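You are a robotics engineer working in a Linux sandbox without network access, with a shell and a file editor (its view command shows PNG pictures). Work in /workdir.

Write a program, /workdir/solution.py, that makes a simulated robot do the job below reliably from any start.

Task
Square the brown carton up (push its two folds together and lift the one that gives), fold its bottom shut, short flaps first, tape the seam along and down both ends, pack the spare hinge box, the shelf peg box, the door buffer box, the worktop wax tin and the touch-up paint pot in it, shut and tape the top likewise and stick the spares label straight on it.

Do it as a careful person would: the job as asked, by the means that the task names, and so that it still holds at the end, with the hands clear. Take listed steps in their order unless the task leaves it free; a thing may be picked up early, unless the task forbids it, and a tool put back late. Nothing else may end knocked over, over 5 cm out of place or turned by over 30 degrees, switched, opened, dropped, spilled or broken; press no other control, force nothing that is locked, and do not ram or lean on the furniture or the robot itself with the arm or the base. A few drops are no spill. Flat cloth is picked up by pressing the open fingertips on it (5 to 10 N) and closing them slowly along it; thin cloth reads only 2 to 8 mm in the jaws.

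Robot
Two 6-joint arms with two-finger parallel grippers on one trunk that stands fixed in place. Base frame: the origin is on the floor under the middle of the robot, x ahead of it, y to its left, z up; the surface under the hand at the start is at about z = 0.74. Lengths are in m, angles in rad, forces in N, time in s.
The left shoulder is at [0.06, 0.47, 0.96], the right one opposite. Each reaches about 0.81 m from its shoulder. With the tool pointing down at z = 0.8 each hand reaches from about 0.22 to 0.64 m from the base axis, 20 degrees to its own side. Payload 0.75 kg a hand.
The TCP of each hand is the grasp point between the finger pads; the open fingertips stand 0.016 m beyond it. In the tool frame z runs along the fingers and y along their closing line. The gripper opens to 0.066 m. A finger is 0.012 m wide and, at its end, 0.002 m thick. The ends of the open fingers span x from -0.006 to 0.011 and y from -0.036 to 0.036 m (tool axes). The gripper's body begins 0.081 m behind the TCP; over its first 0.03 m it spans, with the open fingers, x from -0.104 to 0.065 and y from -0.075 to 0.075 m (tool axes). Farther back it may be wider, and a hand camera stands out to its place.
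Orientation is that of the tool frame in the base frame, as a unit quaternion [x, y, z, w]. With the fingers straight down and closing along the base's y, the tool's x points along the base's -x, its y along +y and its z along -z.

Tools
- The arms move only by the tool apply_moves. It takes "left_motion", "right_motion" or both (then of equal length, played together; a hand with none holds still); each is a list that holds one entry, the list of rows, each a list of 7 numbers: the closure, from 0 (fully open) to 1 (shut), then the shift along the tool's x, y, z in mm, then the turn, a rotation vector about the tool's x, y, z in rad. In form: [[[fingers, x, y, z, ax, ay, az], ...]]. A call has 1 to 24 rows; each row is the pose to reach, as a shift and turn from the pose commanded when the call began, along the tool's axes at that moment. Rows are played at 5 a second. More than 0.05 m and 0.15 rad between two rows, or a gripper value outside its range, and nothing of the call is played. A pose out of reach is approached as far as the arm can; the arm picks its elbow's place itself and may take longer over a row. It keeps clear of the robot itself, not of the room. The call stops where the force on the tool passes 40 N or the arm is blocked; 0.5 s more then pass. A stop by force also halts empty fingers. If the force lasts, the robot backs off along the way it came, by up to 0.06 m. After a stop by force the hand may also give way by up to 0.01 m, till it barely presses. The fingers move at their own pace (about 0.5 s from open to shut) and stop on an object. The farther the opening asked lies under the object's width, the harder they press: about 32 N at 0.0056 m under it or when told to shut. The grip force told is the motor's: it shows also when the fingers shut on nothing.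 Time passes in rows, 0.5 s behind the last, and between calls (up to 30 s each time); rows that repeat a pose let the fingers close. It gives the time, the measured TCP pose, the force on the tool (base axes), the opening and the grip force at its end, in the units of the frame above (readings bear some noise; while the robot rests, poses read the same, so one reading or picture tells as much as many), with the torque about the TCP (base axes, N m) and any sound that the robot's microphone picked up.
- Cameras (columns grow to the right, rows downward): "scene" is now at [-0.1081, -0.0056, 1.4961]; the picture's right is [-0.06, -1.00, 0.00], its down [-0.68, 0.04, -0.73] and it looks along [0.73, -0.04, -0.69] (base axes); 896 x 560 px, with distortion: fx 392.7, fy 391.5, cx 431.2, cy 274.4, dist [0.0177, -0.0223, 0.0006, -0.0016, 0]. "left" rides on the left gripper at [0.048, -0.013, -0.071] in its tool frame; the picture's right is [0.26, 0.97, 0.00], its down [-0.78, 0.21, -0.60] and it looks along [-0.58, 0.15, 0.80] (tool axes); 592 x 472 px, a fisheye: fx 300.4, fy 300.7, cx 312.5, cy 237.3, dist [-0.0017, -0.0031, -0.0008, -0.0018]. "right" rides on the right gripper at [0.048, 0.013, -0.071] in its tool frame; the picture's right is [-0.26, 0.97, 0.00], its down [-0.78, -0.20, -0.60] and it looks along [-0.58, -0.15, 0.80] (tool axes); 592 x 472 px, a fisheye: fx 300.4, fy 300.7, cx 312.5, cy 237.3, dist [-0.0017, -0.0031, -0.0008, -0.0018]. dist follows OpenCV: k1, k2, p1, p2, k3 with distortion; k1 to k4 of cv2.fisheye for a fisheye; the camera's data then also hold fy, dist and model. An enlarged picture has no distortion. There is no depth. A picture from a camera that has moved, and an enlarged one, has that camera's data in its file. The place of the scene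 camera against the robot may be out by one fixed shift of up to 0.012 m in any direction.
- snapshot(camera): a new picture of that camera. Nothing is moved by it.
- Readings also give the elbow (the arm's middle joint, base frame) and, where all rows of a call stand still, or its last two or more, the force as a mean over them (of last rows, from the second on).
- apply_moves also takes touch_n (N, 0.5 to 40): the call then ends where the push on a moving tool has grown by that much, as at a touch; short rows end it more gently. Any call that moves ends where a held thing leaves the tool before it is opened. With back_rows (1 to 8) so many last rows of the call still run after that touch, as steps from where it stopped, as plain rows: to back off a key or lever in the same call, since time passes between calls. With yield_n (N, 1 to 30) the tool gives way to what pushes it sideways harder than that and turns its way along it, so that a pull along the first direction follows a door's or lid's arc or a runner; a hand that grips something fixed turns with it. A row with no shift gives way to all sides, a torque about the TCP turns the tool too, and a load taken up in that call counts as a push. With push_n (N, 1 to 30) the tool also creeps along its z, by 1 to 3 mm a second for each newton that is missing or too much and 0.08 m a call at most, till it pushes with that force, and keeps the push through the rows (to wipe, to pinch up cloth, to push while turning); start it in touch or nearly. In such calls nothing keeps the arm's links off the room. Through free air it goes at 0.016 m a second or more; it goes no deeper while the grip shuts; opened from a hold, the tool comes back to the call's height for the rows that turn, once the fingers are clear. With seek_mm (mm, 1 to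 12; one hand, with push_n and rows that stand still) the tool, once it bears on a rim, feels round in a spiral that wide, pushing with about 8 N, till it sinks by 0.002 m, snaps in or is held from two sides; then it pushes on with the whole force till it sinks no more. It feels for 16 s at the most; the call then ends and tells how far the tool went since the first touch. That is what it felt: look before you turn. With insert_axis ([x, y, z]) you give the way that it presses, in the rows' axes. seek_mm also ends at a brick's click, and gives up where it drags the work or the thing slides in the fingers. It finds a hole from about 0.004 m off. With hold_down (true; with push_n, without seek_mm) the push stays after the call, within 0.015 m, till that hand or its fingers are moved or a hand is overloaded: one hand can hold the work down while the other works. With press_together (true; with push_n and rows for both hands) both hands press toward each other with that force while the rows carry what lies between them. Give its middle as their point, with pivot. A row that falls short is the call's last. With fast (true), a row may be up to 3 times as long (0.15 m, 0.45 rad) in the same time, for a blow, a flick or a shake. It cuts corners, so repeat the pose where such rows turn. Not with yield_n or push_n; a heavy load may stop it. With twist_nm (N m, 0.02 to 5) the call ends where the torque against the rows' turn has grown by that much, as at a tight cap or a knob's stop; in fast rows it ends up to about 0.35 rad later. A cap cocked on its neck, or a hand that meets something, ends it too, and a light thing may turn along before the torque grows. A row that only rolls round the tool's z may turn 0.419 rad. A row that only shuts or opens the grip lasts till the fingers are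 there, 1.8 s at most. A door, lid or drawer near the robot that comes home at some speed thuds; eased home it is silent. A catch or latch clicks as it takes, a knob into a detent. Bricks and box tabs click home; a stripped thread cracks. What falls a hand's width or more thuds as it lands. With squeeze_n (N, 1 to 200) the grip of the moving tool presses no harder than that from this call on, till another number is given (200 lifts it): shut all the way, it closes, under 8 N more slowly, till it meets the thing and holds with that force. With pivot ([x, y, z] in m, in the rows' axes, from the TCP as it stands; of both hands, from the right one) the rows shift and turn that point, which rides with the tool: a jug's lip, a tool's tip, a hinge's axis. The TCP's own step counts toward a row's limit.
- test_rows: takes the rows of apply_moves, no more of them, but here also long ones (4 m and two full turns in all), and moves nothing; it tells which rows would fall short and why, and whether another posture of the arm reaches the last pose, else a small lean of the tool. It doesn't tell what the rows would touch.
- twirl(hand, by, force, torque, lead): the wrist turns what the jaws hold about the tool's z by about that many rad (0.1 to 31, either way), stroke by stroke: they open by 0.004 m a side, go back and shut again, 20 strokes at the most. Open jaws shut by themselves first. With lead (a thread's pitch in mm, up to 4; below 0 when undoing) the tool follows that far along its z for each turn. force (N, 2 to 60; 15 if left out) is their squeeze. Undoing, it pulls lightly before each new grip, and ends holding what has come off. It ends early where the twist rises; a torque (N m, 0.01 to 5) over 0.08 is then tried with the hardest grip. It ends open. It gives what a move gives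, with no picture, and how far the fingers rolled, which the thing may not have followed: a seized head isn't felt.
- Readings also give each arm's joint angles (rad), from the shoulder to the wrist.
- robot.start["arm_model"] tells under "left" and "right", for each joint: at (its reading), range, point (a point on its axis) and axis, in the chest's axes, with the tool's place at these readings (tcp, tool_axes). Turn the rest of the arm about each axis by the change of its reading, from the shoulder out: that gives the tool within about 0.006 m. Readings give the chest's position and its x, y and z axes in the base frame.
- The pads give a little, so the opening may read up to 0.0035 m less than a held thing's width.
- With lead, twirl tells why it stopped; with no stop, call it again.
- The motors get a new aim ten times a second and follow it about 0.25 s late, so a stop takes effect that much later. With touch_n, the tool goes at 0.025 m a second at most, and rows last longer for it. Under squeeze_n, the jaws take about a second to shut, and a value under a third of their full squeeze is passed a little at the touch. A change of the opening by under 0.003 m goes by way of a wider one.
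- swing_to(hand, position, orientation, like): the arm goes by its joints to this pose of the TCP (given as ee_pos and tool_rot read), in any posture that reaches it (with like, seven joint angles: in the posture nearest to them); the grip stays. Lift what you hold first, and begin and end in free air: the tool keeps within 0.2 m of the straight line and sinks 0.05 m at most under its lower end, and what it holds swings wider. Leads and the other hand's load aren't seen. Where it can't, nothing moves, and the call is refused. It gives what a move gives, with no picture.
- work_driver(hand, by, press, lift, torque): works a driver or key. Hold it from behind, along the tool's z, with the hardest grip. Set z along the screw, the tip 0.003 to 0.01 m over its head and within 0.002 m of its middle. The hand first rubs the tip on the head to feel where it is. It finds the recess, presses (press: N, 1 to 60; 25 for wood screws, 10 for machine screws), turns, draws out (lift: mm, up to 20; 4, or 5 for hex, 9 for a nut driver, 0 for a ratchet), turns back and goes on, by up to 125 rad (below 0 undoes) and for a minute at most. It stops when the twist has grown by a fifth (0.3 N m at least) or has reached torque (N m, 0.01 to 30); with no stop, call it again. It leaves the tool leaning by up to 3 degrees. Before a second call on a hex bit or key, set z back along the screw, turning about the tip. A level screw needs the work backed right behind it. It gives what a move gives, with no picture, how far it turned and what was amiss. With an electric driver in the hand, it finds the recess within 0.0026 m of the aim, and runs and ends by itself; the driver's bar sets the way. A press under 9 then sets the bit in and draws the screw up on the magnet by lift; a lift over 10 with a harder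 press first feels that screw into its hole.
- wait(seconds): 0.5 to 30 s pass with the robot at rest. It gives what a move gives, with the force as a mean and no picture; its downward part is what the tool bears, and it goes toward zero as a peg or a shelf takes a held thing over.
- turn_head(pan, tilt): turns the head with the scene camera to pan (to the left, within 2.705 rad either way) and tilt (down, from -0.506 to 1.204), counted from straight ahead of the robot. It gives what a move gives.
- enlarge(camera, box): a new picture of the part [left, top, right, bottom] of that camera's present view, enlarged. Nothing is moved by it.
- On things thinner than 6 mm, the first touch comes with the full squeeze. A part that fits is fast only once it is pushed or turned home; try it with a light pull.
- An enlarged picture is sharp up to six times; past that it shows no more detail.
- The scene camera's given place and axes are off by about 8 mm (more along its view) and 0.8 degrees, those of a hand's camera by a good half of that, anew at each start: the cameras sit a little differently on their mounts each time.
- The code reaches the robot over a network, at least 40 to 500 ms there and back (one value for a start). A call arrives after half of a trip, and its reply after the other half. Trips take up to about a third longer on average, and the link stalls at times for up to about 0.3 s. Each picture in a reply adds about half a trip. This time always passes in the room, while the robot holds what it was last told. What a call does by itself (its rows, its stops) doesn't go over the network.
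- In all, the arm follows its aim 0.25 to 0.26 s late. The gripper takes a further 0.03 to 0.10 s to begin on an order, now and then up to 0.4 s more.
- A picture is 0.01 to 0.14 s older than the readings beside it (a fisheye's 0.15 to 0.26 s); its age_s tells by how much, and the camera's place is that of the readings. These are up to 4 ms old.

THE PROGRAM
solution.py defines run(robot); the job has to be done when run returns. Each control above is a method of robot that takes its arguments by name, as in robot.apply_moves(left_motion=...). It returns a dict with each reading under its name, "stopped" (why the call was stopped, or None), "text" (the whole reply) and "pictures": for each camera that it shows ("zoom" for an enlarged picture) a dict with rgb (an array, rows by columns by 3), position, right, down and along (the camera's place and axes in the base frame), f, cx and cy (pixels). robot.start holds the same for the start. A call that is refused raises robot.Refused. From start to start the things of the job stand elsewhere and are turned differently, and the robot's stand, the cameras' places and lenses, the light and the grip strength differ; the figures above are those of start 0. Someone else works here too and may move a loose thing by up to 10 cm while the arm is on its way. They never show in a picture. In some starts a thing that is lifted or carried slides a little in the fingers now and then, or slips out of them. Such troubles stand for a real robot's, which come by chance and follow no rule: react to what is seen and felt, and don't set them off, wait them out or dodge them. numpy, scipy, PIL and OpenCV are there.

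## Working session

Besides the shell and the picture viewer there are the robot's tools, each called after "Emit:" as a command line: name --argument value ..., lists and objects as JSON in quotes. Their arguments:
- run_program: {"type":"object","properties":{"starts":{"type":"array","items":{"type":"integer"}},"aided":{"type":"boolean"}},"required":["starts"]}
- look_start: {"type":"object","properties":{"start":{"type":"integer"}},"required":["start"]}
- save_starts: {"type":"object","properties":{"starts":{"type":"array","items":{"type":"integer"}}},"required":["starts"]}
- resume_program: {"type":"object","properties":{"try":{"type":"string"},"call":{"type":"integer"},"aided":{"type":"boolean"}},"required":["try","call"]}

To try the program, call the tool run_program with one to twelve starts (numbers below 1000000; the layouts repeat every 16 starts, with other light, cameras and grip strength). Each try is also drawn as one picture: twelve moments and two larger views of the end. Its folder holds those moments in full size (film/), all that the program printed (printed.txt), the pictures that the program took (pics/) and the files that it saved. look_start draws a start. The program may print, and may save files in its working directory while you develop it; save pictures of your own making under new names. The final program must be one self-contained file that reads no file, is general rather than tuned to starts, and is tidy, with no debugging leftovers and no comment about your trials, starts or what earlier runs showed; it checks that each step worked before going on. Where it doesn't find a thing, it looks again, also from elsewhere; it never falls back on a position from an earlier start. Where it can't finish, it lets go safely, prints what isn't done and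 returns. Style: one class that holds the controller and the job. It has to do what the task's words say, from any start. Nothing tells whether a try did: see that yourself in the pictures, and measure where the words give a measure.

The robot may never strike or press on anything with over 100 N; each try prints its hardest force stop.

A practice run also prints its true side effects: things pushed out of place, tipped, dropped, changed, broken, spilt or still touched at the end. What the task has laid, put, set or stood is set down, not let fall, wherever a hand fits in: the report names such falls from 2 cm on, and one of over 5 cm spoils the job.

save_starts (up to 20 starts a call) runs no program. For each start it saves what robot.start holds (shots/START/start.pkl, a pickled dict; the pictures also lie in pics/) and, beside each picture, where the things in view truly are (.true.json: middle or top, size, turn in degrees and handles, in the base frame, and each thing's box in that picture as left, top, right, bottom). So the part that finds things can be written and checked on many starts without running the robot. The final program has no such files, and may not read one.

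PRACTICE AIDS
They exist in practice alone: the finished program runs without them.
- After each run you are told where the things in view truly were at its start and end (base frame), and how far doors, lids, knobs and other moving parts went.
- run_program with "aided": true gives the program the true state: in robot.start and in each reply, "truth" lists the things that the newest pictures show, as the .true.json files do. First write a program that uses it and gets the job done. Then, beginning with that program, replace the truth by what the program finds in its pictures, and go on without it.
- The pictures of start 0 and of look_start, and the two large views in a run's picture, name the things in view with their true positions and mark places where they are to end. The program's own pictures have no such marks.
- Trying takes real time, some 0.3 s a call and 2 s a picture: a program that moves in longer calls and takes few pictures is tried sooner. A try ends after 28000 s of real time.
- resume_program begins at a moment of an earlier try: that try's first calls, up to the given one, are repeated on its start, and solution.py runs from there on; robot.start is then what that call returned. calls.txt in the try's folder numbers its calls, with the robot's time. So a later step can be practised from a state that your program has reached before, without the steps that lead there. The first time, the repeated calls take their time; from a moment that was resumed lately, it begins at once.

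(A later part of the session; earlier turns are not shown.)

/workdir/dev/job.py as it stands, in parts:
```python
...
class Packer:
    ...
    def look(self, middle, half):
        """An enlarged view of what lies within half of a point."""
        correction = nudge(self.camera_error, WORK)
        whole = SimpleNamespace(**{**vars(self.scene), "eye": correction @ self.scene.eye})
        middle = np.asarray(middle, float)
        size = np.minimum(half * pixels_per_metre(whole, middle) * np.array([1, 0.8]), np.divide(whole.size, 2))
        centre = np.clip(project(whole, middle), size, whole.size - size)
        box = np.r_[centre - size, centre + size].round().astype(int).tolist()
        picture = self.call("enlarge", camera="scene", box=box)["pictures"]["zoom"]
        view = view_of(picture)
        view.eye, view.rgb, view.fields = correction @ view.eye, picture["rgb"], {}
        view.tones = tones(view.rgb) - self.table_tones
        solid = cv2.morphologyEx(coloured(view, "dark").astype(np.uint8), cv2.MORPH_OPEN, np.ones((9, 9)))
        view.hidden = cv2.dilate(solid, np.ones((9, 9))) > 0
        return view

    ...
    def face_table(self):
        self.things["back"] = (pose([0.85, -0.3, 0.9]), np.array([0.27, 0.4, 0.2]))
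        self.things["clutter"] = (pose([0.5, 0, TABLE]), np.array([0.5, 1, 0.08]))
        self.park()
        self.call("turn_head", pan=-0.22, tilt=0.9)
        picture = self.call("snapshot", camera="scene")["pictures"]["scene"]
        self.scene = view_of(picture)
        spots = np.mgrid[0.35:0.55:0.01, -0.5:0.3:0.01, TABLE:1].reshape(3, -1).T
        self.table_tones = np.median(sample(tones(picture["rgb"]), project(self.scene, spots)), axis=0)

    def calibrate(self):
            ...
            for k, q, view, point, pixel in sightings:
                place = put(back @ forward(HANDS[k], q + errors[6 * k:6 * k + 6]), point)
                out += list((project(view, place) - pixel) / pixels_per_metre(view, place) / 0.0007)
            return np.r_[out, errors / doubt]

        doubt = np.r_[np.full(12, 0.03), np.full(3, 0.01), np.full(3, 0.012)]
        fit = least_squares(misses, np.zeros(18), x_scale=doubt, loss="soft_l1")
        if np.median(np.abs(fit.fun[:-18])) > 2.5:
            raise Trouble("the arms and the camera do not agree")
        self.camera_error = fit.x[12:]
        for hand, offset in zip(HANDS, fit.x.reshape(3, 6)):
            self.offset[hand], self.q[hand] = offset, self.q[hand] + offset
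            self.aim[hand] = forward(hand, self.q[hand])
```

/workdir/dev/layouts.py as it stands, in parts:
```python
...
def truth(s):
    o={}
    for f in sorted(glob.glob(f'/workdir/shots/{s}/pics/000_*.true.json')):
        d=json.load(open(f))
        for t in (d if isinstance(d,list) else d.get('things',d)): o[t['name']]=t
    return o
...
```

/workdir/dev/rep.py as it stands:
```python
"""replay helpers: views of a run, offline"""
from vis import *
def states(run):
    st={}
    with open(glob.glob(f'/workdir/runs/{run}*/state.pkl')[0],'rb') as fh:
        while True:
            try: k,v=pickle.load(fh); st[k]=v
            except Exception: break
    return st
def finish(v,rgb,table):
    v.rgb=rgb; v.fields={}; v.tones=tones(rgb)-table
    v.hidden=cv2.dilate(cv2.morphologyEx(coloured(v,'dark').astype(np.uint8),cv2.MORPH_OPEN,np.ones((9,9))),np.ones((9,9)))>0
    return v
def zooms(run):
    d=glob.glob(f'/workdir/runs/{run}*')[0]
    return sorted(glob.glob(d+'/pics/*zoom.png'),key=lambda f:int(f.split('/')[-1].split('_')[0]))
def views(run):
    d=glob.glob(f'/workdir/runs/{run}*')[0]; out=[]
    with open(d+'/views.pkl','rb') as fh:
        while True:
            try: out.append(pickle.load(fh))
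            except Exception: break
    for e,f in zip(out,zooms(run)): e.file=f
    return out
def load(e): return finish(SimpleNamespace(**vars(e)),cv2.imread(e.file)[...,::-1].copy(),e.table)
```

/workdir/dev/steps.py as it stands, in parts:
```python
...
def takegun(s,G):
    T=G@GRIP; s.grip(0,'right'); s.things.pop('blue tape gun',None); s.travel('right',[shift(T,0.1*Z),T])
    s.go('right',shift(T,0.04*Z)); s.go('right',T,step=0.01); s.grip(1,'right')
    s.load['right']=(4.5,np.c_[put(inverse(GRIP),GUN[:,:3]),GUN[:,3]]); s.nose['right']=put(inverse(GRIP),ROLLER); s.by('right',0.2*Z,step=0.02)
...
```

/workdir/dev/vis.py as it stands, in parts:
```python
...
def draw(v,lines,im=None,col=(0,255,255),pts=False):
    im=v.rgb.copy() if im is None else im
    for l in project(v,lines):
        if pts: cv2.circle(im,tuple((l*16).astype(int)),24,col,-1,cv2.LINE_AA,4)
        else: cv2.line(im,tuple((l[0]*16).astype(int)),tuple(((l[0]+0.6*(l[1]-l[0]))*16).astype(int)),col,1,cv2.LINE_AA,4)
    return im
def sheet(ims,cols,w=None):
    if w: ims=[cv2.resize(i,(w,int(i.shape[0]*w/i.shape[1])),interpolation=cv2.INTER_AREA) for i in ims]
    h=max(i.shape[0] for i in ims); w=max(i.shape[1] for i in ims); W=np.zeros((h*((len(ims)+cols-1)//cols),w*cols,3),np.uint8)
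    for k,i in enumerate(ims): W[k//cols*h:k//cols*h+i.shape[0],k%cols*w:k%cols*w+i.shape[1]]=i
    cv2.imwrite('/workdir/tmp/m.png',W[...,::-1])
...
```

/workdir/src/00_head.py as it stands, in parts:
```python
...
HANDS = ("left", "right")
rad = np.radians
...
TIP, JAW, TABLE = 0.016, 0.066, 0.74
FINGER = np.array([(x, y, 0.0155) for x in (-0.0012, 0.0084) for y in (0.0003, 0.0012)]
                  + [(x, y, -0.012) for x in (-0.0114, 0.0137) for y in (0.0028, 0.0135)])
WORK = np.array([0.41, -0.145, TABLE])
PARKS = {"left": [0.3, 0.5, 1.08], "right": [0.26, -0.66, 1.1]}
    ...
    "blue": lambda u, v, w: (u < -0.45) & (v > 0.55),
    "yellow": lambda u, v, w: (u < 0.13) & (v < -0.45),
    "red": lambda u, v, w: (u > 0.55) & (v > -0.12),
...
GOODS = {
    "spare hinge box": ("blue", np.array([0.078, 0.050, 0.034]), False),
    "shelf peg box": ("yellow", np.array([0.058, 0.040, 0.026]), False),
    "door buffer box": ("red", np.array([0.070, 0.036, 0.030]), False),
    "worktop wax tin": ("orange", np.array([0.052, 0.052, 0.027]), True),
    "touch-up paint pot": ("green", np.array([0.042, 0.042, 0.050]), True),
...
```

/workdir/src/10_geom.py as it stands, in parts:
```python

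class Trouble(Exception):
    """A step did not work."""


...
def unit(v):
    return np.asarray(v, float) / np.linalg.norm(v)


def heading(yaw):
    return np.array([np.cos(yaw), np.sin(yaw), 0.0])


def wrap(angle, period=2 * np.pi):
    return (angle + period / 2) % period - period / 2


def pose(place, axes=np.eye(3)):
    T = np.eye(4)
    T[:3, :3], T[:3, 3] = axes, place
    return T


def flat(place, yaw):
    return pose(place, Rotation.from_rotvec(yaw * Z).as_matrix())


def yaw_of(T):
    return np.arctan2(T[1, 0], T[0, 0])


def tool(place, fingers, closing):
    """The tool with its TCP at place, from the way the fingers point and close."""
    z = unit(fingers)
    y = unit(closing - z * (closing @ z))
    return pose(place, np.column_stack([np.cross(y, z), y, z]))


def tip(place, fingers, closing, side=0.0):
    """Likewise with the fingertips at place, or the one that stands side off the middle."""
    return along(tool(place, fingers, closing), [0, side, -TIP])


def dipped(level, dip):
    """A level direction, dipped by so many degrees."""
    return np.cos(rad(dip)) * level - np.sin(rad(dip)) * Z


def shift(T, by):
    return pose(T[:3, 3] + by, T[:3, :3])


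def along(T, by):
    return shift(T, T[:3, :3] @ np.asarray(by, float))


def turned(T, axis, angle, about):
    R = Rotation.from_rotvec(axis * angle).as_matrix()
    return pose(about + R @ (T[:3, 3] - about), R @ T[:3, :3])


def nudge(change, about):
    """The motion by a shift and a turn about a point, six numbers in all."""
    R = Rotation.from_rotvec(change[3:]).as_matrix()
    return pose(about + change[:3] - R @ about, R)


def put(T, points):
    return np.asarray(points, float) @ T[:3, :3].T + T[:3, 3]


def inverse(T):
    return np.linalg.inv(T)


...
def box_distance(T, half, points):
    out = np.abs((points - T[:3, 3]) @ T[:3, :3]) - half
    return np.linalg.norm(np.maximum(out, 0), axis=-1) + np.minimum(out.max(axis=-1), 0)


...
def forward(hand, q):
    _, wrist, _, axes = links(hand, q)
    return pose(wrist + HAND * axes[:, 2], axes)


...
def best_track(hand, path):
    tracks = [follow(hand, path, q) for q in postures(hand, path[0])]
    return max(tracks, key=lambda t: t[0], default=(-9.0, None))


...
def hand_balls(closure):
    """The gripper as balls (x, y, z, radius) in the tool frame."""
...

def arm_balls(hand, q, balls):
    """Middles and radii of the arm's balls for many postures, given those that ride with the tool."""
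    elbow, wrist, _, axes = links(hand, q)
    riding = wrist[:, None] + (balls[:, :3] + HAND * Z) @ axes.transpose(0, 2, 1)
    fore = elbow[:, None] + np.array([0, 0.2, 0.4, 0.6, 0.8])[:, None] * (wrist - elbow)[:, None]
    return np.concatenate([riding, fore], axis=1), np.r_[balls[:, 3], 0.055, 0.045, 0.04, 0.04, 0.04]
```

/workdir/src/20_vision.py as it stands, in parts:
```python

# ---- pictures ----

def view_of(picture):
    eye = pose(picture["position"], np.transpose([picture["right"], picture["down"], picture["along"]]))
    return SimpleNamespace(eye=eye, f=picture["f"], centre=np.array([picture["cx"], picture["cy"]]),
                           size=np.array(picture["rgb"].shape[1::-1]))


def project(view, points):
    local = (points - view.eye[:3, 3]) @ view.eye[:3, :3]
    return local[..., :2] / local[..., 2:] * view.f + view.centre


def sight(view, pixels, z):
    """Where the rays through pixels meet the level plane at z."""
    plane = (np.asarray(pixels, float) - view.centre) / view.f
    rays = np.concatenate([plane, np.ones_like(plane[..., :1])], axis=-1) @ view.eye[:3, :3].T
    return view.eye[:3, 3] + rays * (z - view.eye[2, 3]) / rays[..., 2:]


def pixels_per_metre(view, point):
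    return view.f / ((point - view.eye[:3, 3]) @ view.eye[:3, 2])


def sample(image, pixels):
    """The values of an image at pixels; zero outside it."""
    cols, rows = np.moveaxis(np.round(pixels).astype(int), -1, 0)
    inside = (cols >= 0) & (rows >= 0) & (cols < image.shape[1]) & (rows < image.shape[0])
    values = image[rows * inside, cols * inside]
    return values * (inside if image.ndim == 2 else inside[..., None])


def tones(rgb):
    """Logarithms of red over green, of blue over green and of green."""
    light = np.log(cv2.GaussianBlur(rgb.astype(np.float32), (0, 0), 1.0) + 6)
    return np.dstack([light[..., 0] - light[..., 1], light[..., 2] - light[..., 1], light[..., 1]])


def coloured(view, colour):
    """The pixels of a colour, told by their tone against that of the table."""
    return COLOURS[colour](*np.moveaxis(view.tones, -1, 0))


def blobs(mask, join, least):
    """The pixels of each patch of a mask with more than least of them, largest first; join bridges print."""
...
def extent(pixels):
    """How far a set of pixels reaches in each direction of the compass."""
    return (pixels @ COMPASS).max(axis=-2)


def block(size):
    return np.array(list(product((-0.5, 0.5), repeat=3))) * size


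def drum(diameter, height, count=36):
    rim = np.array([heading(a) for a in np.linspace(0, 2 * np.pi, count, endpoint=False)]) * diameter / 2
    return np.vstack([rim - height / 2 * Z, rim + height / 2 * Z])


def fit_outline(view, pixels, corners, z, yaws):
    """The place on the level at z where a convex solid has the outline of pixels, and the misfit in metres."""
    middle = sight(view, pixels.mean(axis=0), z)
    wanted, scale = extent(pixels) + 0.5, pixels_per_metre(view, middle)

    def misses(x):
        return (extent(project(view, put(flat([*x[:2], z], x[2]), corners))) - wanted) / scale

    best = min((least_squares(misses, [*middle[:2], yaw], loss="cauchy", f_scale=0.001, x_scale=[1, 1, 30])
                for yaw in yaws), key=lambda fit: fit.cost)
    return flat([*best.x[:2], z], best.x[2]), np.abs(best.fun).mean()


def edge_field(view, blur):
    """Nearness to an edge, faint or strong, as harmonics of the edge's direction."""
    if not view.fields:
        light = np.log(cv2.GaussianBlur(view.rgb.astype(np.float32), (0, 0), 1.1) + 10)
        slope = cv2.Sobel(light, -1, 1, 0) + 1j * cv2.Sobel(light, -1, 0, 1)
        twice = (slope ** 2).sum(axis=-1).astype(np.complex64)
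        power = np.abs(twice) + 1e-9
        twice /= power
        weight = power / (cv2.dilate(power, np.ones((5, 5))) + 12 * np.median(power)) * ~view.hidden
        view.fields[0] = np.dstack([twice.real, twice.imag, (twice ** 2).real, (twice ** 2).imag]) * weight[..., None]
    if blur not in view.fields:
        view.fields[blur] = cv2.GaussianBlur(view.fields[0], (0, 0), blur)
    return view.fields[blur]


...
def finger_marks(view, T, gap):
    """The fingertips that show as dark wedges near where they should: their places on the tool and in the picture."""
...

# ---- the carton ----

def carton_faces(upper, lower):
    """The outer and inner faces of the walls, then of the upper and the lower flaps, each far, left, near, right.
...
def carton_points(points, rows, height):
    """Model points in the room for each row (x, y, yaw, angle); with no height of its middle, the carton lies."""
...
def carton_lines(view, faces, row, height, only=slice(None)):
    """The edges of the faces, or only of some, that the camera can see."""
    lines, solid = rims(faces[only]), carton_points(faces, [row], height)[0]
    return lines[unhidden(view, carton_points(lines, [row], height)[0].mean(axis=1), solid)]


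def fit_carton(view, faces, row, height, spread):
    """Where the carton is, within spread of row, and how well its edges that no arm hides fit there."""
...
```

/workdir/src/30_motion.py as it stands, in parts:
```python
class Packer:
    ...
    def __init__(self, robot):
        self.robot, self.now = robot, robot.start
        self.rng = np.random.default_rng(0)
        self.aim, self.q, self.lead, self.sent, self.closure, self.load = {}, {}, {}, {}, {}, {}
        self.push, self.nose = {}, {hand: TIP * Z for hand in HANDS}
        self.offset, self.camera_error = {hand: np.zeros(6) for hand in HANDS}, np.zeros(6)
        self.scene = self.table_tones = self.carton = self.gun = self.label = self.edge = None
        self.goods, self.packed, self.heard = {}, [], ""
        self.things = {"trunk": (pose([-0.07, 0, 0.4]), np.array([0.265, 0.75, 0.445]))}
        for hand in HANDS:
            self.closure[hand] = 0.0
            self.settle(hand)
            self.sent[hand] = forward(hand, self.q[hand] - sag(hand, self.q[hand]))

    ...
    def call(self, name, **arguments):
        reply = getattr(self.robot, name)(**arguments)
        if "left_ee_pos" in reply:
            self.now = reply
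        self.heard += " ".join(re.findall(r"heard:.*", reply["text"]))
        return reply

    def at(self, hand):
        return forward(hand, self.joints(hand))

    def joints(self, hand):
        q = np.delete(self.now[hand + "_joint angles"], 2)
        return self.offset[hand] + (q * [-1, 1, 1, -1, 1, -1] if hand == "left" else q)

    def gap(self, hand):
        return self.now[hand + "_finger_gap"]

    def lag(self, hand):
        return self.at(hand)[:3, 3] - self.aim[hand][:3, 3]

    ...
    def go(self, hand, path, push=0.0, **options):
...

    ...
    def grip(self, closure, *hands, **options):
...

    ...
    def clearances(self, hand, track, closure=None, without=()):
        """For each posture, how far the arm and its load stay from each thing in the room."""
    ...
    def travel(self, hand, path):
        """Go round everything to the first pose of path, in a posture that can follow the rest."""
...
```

```bash
cd /workdir; python3 - <<'E'
import re
p='src/20_vision.py'; s=open(p).read()
a=s.index('def fit_outline'); b=s.index('def edge_field')
s=s[:a]+'''def fit_outline(sights, starts, doubt):
    """The pose, within doubt of one of the starts, at which convex parts have the outlines seen, and the misfit.

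    A sight is a view, the pose of whatever carries the thing, and the pixels and the corners of one part.
    """
    sights = [(view, T, extent(pixels) + 0.5, corners) for view, T, pixels, corners in sights]

    def misses(x, start):
        S = start @ nudge(x * doubt)
        return np.concatenate([(extent(project(view, put(T @ S, corners))) - wanted) * 1000
                               / pixels_per_metre(view, (T @ S)[:3, 3]) for view, T, wanted, corners in sights] + [x])

    fits = [(least_squares(misses, np.zeros(6), loss="cauchy", args=(start,), max_nfev=40), start) for start in starts]
    best, start = min(fits, key=lambda pair: pair[0].cost)
    return start @ nudge(best.x * doubt), np.percentile(np.abs(best.fun[:-6]), 70) / 1000


def outline(view, points, margin=0.0):
    """The mask of a convex solid, grown by a margin in metres."""
    hull = cv2.convexHull(project(view, points).astype(np.int32))
    mask = cv2.fillConvexPoly(np.zeros(view.size[::-1], np.uint8), hull, 1)
    return cv2.polylines(mask, [hull], True, 1, int(2 * margin * pixels_per_metre(view, points[0])) + 1) > 0


def still_there(view, colour, points):
    """Whether a colour fills what shows of the outline of a solid, and keeps within it."""
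    mask = cv2.morphologyEx(coloured(view, colour).astype(np.uint8), cv2.MORPH_OPEN, np.ones((3, 3))) > 0
    inside, around = outline(view, points), outline(view, points, 0.02) & ~outline(view, points, 0.004)
    missing = 0.4 * (inside & ~view.hidden).sum() - (inside & mask).sum()
    return max(missing, (around & mask).sum()) < 0.04 * inside.sum()


'''+s[b:]
open(p,'w').write(s)
p='src/10_geom.py'; s=open(p).read()
s=s.replace('def nudge(change, about):','def nudge(change, about=np.zeros(3)):')
open(p,'w').write(s)
p='src/00_head.py'; s=open(p).read()
s=s.replace('''    "yellow":''','''    "bluish": lambda u, v, w: (u < -0.4) & (v > 0.4),
    "yellow":''')
s=s.replace('''
class Trouble''','''
# The tape gun, x from handle to roller and z along the roll's axis: its parts, and balls that enclose it.
HANDLE, ROLL, ROLLER = np.array([-0.088, -0.017, 0]), np.array([0.035, 0.0095, 0.001]), np.array([0.142, -0.0505, 0])
GUN_BALLS = np.array([[0.02, 0, -0.004, 0.03], [0.036, 0.01, 0, 0.058], [0.142, -0.051, 0.012, 0.017],
                      [0.142, -0.051, -0.012, 0.017], [0.1, -0.03, 0, 0.03], [-0.14, -0.017, 0, 0.02]])
LABEL = np.array([0.114, 0.076, 0])
LEVEL_DOUBT = np.array([0.05, 0.05, 0, 0, 0, 1])


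class Trouble''')
open(p,'w').write(s)
E
cat > src/40_eyes.py <<'E'

    # ---- looking ----

    def look(self, middle, half):
        """An enlarged view of what lies within half of a point."""
        correction = nudge(self.camera_error, WORK)
        whole = SimpleNamespace(**{**vars(self.scene), "eye": correction @ self.scene.eye})
        middle = np.asarray(middle, float)
        size = np.minimum(half * pixels_per_metre(whole, middle) * np.array([1, 0.8]), np.divide(whole.size, 2))
        centre = np.clip(project(whole, middle), size, whole.size - size)
        box = np.r_[centre - size, centre + size].round().astype(int).tolist()
        picture = self.call("enlarge", camera="scene", box=box)["pictures"]["zoom"]
        view = view_of(picture)
        view.eye, view.rgb, view.fields = correction @ view.eye, picture["rgb"], {}
        view.tones = tones(view.rgb) - self.table_tones
        solid = cv2.morphologyEx(coloured(view, "dark").astype(np.uint8), cv2.MORPH_OPEN, np.ones((9, 9)))
        view.hidden = cv2.dilate(solid, np.ones((9, 9))) > 0
        return view

    def park(self, *hands):
        for hand in hands or HANDS:
            if np.linalg.norm(self.aim[hand][:3, 3] - PARKS[hand]) > 0.01:
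                self.travel(hand, tool(PARKS[hand], -Z, Y))

    def face_table(self):
        self.things["leaflet"] = (pose([0.85, -0.3, 0.9]), np.array([0.27, 0.4, 0.2]))
        self.things["unseen"] = (pose([0.5, 0, TABLE]), np.array([0.5, 1, 0.08]))
        self.park()
        self.call("turn_head", pan=-0.22, tilt=0.9)
        picture = self.call("snapshot", camera="scene")["pictures"]["scene"]
        self.scene = view_of(picture)
        spots = np.mgrid[0.35:0.55:0.01, -0.5:0.3:0.01, TABLE:1].reshape(3, -1).T
        self.table_tones = np.median(sample(tones(picture["rgb"]), project(self.scene, spots)), axis=0)

    def showing(self, hand, low, high):
        """A free pose, between two heights, in which the camera sees both fingertips."""
        side, eye = 1 if hand == "left" else -1, self.scene.eye[:3, 3]
        for _ in range(3000):
            x, y, z, dip, yaw, roll = self.rng.uniform([self.edge + 0.04, -0.15, low, 15, -120, -120],
                                                       [0.55, 0.35 if side > 0 else 0.6, high, 90, 30, 120])
            T = tip([x, side * y, z], dipped(heading(rad(side * yaw)), dip), heading(rad(side * yaw + 90)))
            T = turned(T, T[:3, 2], rad(roll), T[:3, 3])
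            T = shift(T, (z - finger_ends(T)[:, 2].min()) * Z)
            room, track = best_track(hand, [shift(T, 0.05 * Z), T])
            if room > 0.3 and (self.clearances(hand, track, 0).min(axis=0)[1:] > 0.025).all():
                middles, radii = arm_balls(hand, track[-1:], hand_balls(0)[4:])
                rays = np.array([unit(end - eye) for end in finger_ends(T)])
                apart = np.linalg.norm(np.cross(middles[0, :, None] - eye, rays), axis=-1) - radii[:, None]
                if apart.min() > 0.012 and (middles[0, :, 2] - radii).min() > z + 0.015:
                    return T
        raise Trouble(f"no place to show the {hand} fingers")

    def calibrate(self, count, touch):
        """Show the fingertips to the camera, in the air or on the table, and find its errors and those of the joints."""
        for k, hand in enumerate(HANDS):
            self.grip(0, hand)
            shown = 0
            for _ in range(2 * count):
                T = self.showing(hand, *((TABLE, TABLE) if touch else (0.85, 1.02)))
                self.travel(hand, [shift(T, 0.05 * Z), T] if touch else T)
                if touch and self.touch_table(hand, T):
                    self.touches.append((k, self.joints(hand) - self.offset[hand]))
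                view = self.look(T[:3, 3], 0.11)
                marks = finger_marks(view, self.at(hand), self.gap(hand))
                view = SimpleNamespace(eye=inverse(nudge(self.camera_error, WORK)) @ view.eye, f=view.f, centre=view.centre)
                self.sightings += [(k, self.joints(hand) - self.offset[hand], view, *mark) for mark in marks]
                if touch:
                    self.go(hand, shift(T, 0.05 * Z))
                shown += bool(marks)
                if shown == count:
                    break
            self.park(hand)
        errors, misfit = fit_errors(self.sightings, self.touches)
        if misfit > 0.002 or len(self.sightings) < 20:
            raise Trouble("the arms and the camera do not agree")
        self.camera_error = errors[12:]
        for hand, offset in zip(HANDS, errors.reshape(3, 6)):
            self.offset[hand], self.q[hand] = offset, self.q[hand] + offset - self.offset[hand]
            self.aim[hand] = forward(hand, self.q[hand])

    def touch_table(self, hand, T):
        self.go(hand, shift(T, 0.012 * Z))
        for depth in (0.006, 0.012, 0.018):
            self.go(hand, shift(T, -depth * Z), step=0.006)
            if self.lag(hand)[2] > 0.004:
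                return True
        return False

    def survey(self):
        """Find everything on the table."""
        self.park()
        self.find_furniture()
        for name in GOODS:
            if name not in self.packed:
                self.find_good(name)
        self.find_label()
        self.find_gun()
        self.find_carton()
        self.things.pop("unseen", None)

    def find_furniture(self):
        """The table's near edge, and the leaflet that stands at its back."""
        view = self.look([0.5, -0.1, TABLE], 0.7)
        spots = np.mgrid[0.2:0.42:0.002, -0.6:0.3:0.01, TABLE:1].transpose(1, 2, 3, 0)[:, :, 0]
        wood = (np.abs(sample(view.tones, project(view, spots))) < [0.12, 0.15, 0.2]).all(axis=-1)
        self.edge = np.median(spots[np.cumsum(wood - 0.5, axis=0).argmin(axis=0), 0, 0])
        feet = [sight(view, pixels, TABLE) for pixels in blobs(coloured(view, "white"), 3, 300)]
        feet = [p[(p[:, 0] > 0.4) & (p[:, 0] < 0.85) & (np.abs(p[:, 1] + 0.25) < 0.45)] for p in feet]
        feet = [p for p in feet if len(p) > 300 and np.ptp(p[:, 1]) > 0.22]
        if feet:
            points = min(feet, key=lambda p: p[:, 0].min())
            depths = {yaw: points @ heading(yaw) for yaw in rad(np.arange(-40, 41))}
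            yaw = max(depths, key=lambda yaw: (depths[yaw] < depths[yaw].min() + 0.015).sum())
            local = put(inverse(flat([0, 0, 0], yaw)), points[depths[yaw] < depths[yaw].min() + 0.02])
            middle = put(flat([0, 0, 0], yaw), [local[:, 0].min() + 0.1, (local[:, 1].min() + local[:, 1].max()) / 2, 0.87])
            self.things["leaflet"] = (flat(middle, yaw), np.array([0.1, np.ptp(local[:, 1]) / 2 + 0.005, 0.13]))

    def search(self, name, colour, z, fit, half):
        """Look for a thing where it was last seen, then at each patch of its colour, then with the arms away."""
        for attempt in range(3):
            if attempt == 0 and name in self.things:
                places = [self.things[name][0][:3, 3]]
            else:
                if attempt == 2:
                    self.park()
                view = self.look([0.48, -0.12, TABLE], 0.66)
                patches = blobs(coloured(view, colour), 3, (0.012 * pixels_per_metre(view, WORK)) ** 2)
                places = [sight(view, pixels.mean(axis=0), z) for pixels in patches]
                places = [p for p in places if self.edge - 0.03 < p[0] < 0.8 and -0.8 < p[1] < 0.6
                          and box_distance(*self.things["leaflet"], p) > 0][:4]
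            for place in places:
                view = self.look(place, half)
                scale = pixels_per_metre(view, place)
                for pixels in blobs(coloured(view, colour), 0.005 * scale, (0.015 * scale) ** 2)[:3]:
                    found = fit(view, pixels, sight(view, pixels.mean(axis=0), z))
                    if found is not None:
                        return found
        raise Trouble(f"the {name} is not to be seen")

    def find_good(self, name):
        colour, size, is_round = GOODS[name]
        solid = drum(size[0], size[2]) if is_round else block(size)

        def fit(view, pixels, middle):
            for order in ([0, 1, 2], [0, 2, 1], [1, 2, 0]):
                corners, upright = solid[:, order], is_round and order[2] == 2
                starts = [flat([*middle[:2], TABLE + size[order[2]] / 2], yaw) for yaw in np.arange(1 if upright else 4) * np.pi / 4]
                T, misfit = fit_outline([(view, np.eye(4), pixels, corners)], starts, LEVEL_DOUBT)
                if misfit < 0.002:
                    return SimpleNamespace(T=T, size=size[order], corners=corners, round=upright)

        good = self.goods[name] = self.search(name, colour, TABLE + size[2] / 2, fit, 0.13)
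        self.things[name] = (good.T, good.size / 2)
        return good

    def find_label(self):
        """The label on its feeder; its x axis points into the feeder."""

        def fit(view, pixels, middle):
            starts = [flat(middle, yaw) for yaw in (-0.5, 0, 0.5)]
            T, misfit = fit_outline([(view, np.eye(4), pixels, block(LABEL))], starts, LEVEL_DOUBT)
            return flat(T[:3, 3], wrap(yaw_of(T), np.pi)) if misfit < 0.003 else None

        self.label = self.search("label feeder", "white", TABLE + 0.075, fit, 0.15)
        self.things["label feeder"] = (along(self.label, [0.0145, 0, -0.037]), np.array([0.0715, 0.06, 0.039]))

    def find_gun(self):
        def fit(view, pixels, middle):
            scale = pixels_per_metre(view, middle)
            blue = blobs(coloured(view, "bluish"), 2, (0.03 * scale) ** 2)
            away = [sight(view, part.mean(axis=0), middle[2]) - middle for part in blue]
            hubs, handles = ([k for k, d in enumerate(away) if near < np.linalg.norm(d) < far] for near, far in ((0, 0.06), (0.09, 0.17)))
            if hubs and handles:
                parts = [(pixels, drum(0.106, 0.05) + ROLL), (blue[hubs[0]], drum(0.072, 0) + ROLL + 0.024 * Z),
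                         (blue[handles[0]], block([0.124, 0.02, 0.03]) + HANDLE)]
                start = along(flat(middle, np.arctan2(*-away[handles[0]][1::-1]) - 0.2), -ROLL * [1, 1, 0])
                T, misfit = fit_outline([(view, np.eye(4), *part) for part in parts], [start], LEVEL_DOUBT)
                return T if misfit < 0.003 else None

        self.gun = self.search("tape gun", "tape", TABLE + 0.029, fit, 0.24)
        self.things["tape gun"] = (self.gun, np.array([0.155, 0.064, 0.029]))
E
cat >> src/20_vision.py <<'E'
E
python3 - <<'E'
p='/workdir/src/20_vision.py'; s=open(p).read()
s=s.replace('''

# ---- the carton ----''','''

def fit_errors(sightings, touches):
    """The errors of both arms' joints and of the camera's place, from fingertips seen and touches on the table."""
    doubt = np.r_[np.full(12, 0.03), np.full(3, 0.01), np.full(3, 0.012)]

    def misses(errors):
        back, out = inverse(nudge(errors[12:], WORK)), []
        for k, q, view, point, pixel in sightings:
            place = put(back @ forward(HANDS[k], q + errors[6 * k:6 * k + 6]), point)
            out += list((project(view, place) - pixel) / pixels_per_metre(view, place))
        out += [2 * (finger_ends(forward(HANDS[k], q + errors[6 * k:6 * k + 6]))[:, 2].min() - TABLE) for k, q in touches]
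        return np.r_[np.divide(out, 0.0007), errors / doubt]

    errors = np.zeros(18)
    for loss in ("soft_l1", "cauchy"):
        fit = least_squares(misses, errors, x_scale=doubt, loss=loss, ftol=1e-4)
        errors = fit.x
    return errors, 0.0007 * np.median(np.abs(fit.fun[:-18]))


# ---- the carton ----''')
open(p,'w').write(s)
p='/workdir/src/10_geom.py'; s=open(p).read()
s=s.replace('''def arm_balls''','''def finger_ends(T, gap=JAW):
    return put(T, np.vstack([(FINGER[:4] + gap / 2 * Y) * [1, side, 1] for side in (1, -1)]))


def arm_balls''')
open(p,'w').write(s)
p='/workdir/src/30_motion.py'; s=open(p).read()
s=s.replace('''self.scene = self.table_tones = self.carton = self.gun = self.label = self.edge = None
        self.goods, self.packed, self.heard = {}, [], ""''','''self.scene = self.table_tones = self.carton = self.gun = self.label = None
        self.sightings, self.touches, self.edge = [], [], 0.24
        self.goods, self.packed, self.heard = {}, [], ""''')
open(p,'w').write(s)
E
cat > /tmp/c.py <<'E'
import sys; sys.path.insert(0,'/workdir/dev')
from rep import *
from layouts import truth
ims=[]
faces=carton_faces([0]*4,[0]*4)
for run in ['070_start13','071_start3']:
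    x=np.load(f'/workdir/tmp/x_{run}.npy'); e=views(run)[0]; v=load(e); v.eye=nudge(x[12:18],WORK)@e.eye; t=e.truth['brown carton']
    t0=time.time(); row,sc=fit_carton(v,faces,np.array([0.42,-0.2,D(-85),0.035]),None,[0.13,0.14,0.65,0.0001]); print(row,np.degrees(row[2]),sc,t['centre'],t['yaw'],time.time()-t0)
    ims.append(draw(v,carton_points(carton_lines(v,faces,row,None),[row],None)[0]))
sheet(ims,2)
E
python3 /tmp/c.py
```

```text
[ 0.483  -0.1414 -1.9558  0.0351] -112.0573083705038 0.4037636401625975 [0.487, -0.142, 0.742] -112.0 2.5257925987243652
[ 0.4426 -0.1304 -1.6638  0.0351] -95.3264571699874 0.38638142666878195 [0.446, -0.131, 0.742] -95.0 2.078436851501465
```

View /workdir/tmp/m.png

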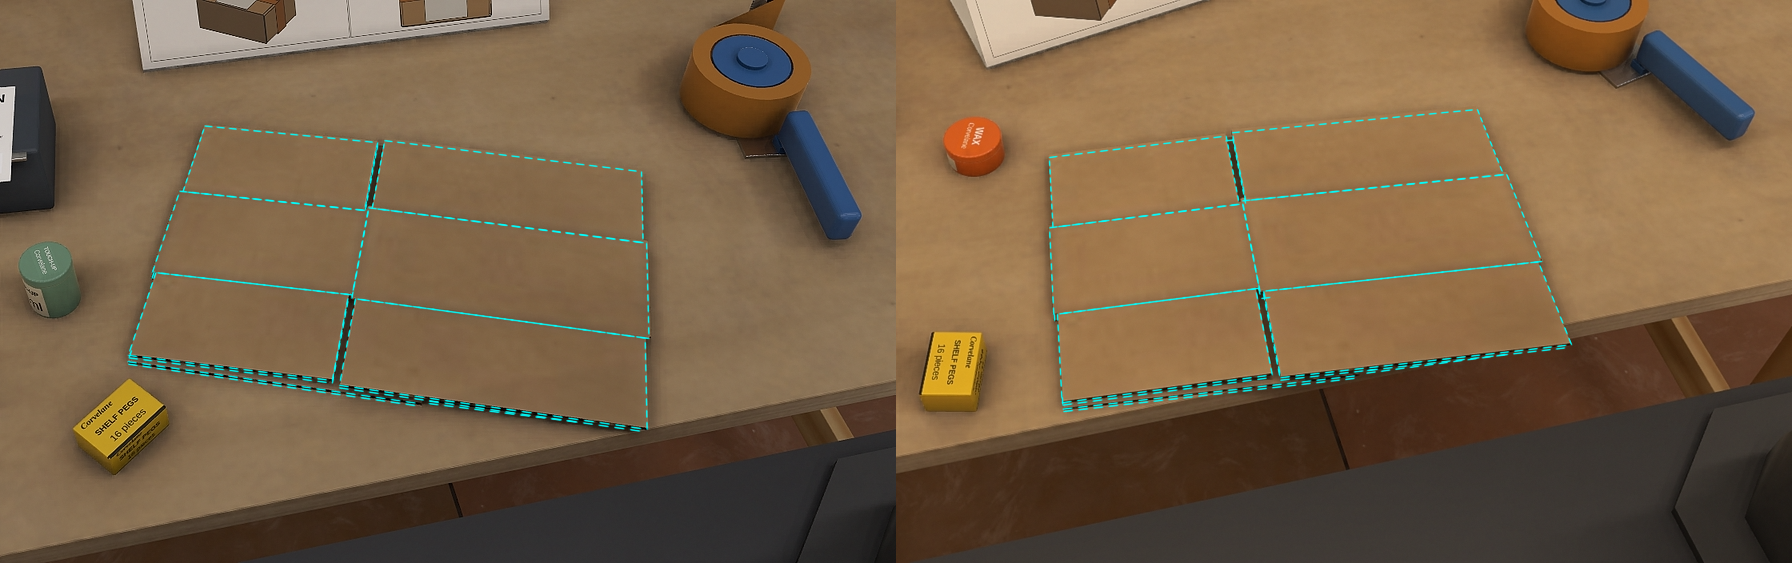

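```bash
cd /workdir; cat > /tmp/c.py <<'E'
import sys; sys.path.insert(0,'/workdir/dev')
from rep import *
faces=carton_faces([0]*4,[0]*4)
for run in ['070_start13','071_start3']:
    x=np.load(f'/workdir/tmp/x_{run}.npy'); e=views(run)[0]; v=load(e); v.eye=nudge(x[12:18],WORK)@e.eye; t=e.truth['brown carton']
    for ph in (0,0.015,0.025,0.035,0.05):
        row,sc=fit_carton(v,faces,np.array([*t['centre'][:2],D(t['yaw']),ph]),None,[0.01,0.01,0.05,0.0001]); print(ph,(row[:2]-t['centre'][:2]).round(4),np.degrees(row[2]).round(1),sc.round(3))
E
python3 /tmp/c.py; grep -h "brown carton" shots/13/pics/000_scene.true.json | head -c 300; python3 - <<'E'
import sys; sys.path.insert(0,'/workdir/dev')
from layouts import truth
for n,t in truth(13).items():
    if n.startswith('brown'): print({k:v for k,v in t.items() if k not in('box',)})
E
```

```text
0 [-0.0006  0.    ] -111.9 0.367
0.015 [-0.0028  0.0006] -111.8 0.395
0.025 [-0.0032  0.0004] -112.0 0.407
0.035 [-0.0041  0.0006] -112.1 0.403
0.05 [-0.0031  0.0002] -111.9 0.418
0 [ 0.0006 -0.0005] -95.1 0.364
0.015 [-0.0021 -0.    ] -95.0 0.399
0.025 [-0.0026  0.0003] -95.1 0.402
0.035 [-0.0001  0.0001] -95.2 0.39
0.05 [-0.002   0.0008] -95.1 0.389
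{"time_s": 0.0, "things": [{"name": "brown carton", "centre": [0.487, -0.142, 0.742], "size": [0.24, 0.101, 0.004], "yaw": -112.0, "tilt": 0, "foot_top_z": [0.74, 0.743]}, {"name": "spare hinge box", "centre": [0.392, 0.192, 0.757], "size": [0.078, 0.05, 0.034], "yaw": 100.0, "tilt": 0, "foot_top_z"{'name': 'brown carton', 'centre': [0.487, -0.142, 0.742], 'size': [0.24, 0.101, 0.004], 'yaw': -112.0, 'tilt': 0, 'foot_top_z': [0.74, 0.743]}
{'name': 'brown carton inside', 'top': [0.445, -0.126, 0.828], 'size': [0.228, 0.158], 'yaw': -112.0}
{'name': 'brown carton left bottom flap', 'centre': [0.416, -0.076, 0.749], 'handles': [[0.374, -0.089, 0.75]], 'moves': 'turns', 'axis': [-0.37, -0.93, 0.03], 'pivot': [0.456, -0.092, 0.749], 'now': 0.0, 'shut_open': [90.0, 0.0]}
{'name': 'brown carton front bottom flap', 'centre': [0.399, -0.107, 0.742], 'handles': [[0.381, -0.058, 0.742]], 'moves': 'turns', 'axis': [0.37, 0.93, 0.0], 'pivot': [0.439, -0.123, 0.742], 'now': 0.0, 'shut_open': [90.0, 0.0]}
{'name': 'brown carton back bottom flap', 'centre': [0.337, -0.265, 0.752], 'handles': [[0.29, -0.289, 0.752]], 'moves': 'turns', 'axis': [-0.37, -0.93, 0.0], 'pivot': [0.377, -0.281, 0.752], 'now': 0.0, 'shut_open': [90.0, 0.0]}
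{'name': 'brown carton left wall', 'centre': [0.499, -0.109, 0.749], 'moves': 'turns', 'axis': [-0.93, 0.37, 0.0], 'pivot': [0.468, -0.188, 0.75], 'now': 2.0, 'shut_open': [90.0, 0.0]}
{'name': 'brown carton back wall', 'centre': [0.424, -0.3, 0.752], 'moves': 'turns', 'axis': [-0.93, 0.37, 0.0], 'pivot': [0.38, -0.412, 0.75], 'now': 178.0, 'shut_open': [90.0, 0.0]}
{'name': 'brown carton left top flap', 'centre': [0.583, -0.143, 0.749], 'handles': [[0.615, -0.155, 0.749]], 'moves': 'turns', 'axis': [0.37, 0.93, -0.03], 'pivot': [0.543, -0.127, 0.749], 'now': 0.0, 'shut_open': [90.0, 0.0]}
{'name': 'brown carton front top flap', 'centre': [0.574, -0.177, 0.742], 'handles': [[0.606, -0.189, 0.742]], 'moves': 'turns', 'axis': [-0.37, -0.93, 0.0], 'pivot': [0.534, -0.161, 0.742], 'now': 0.0, 'shut_open': [90.0, 0.0]}
```

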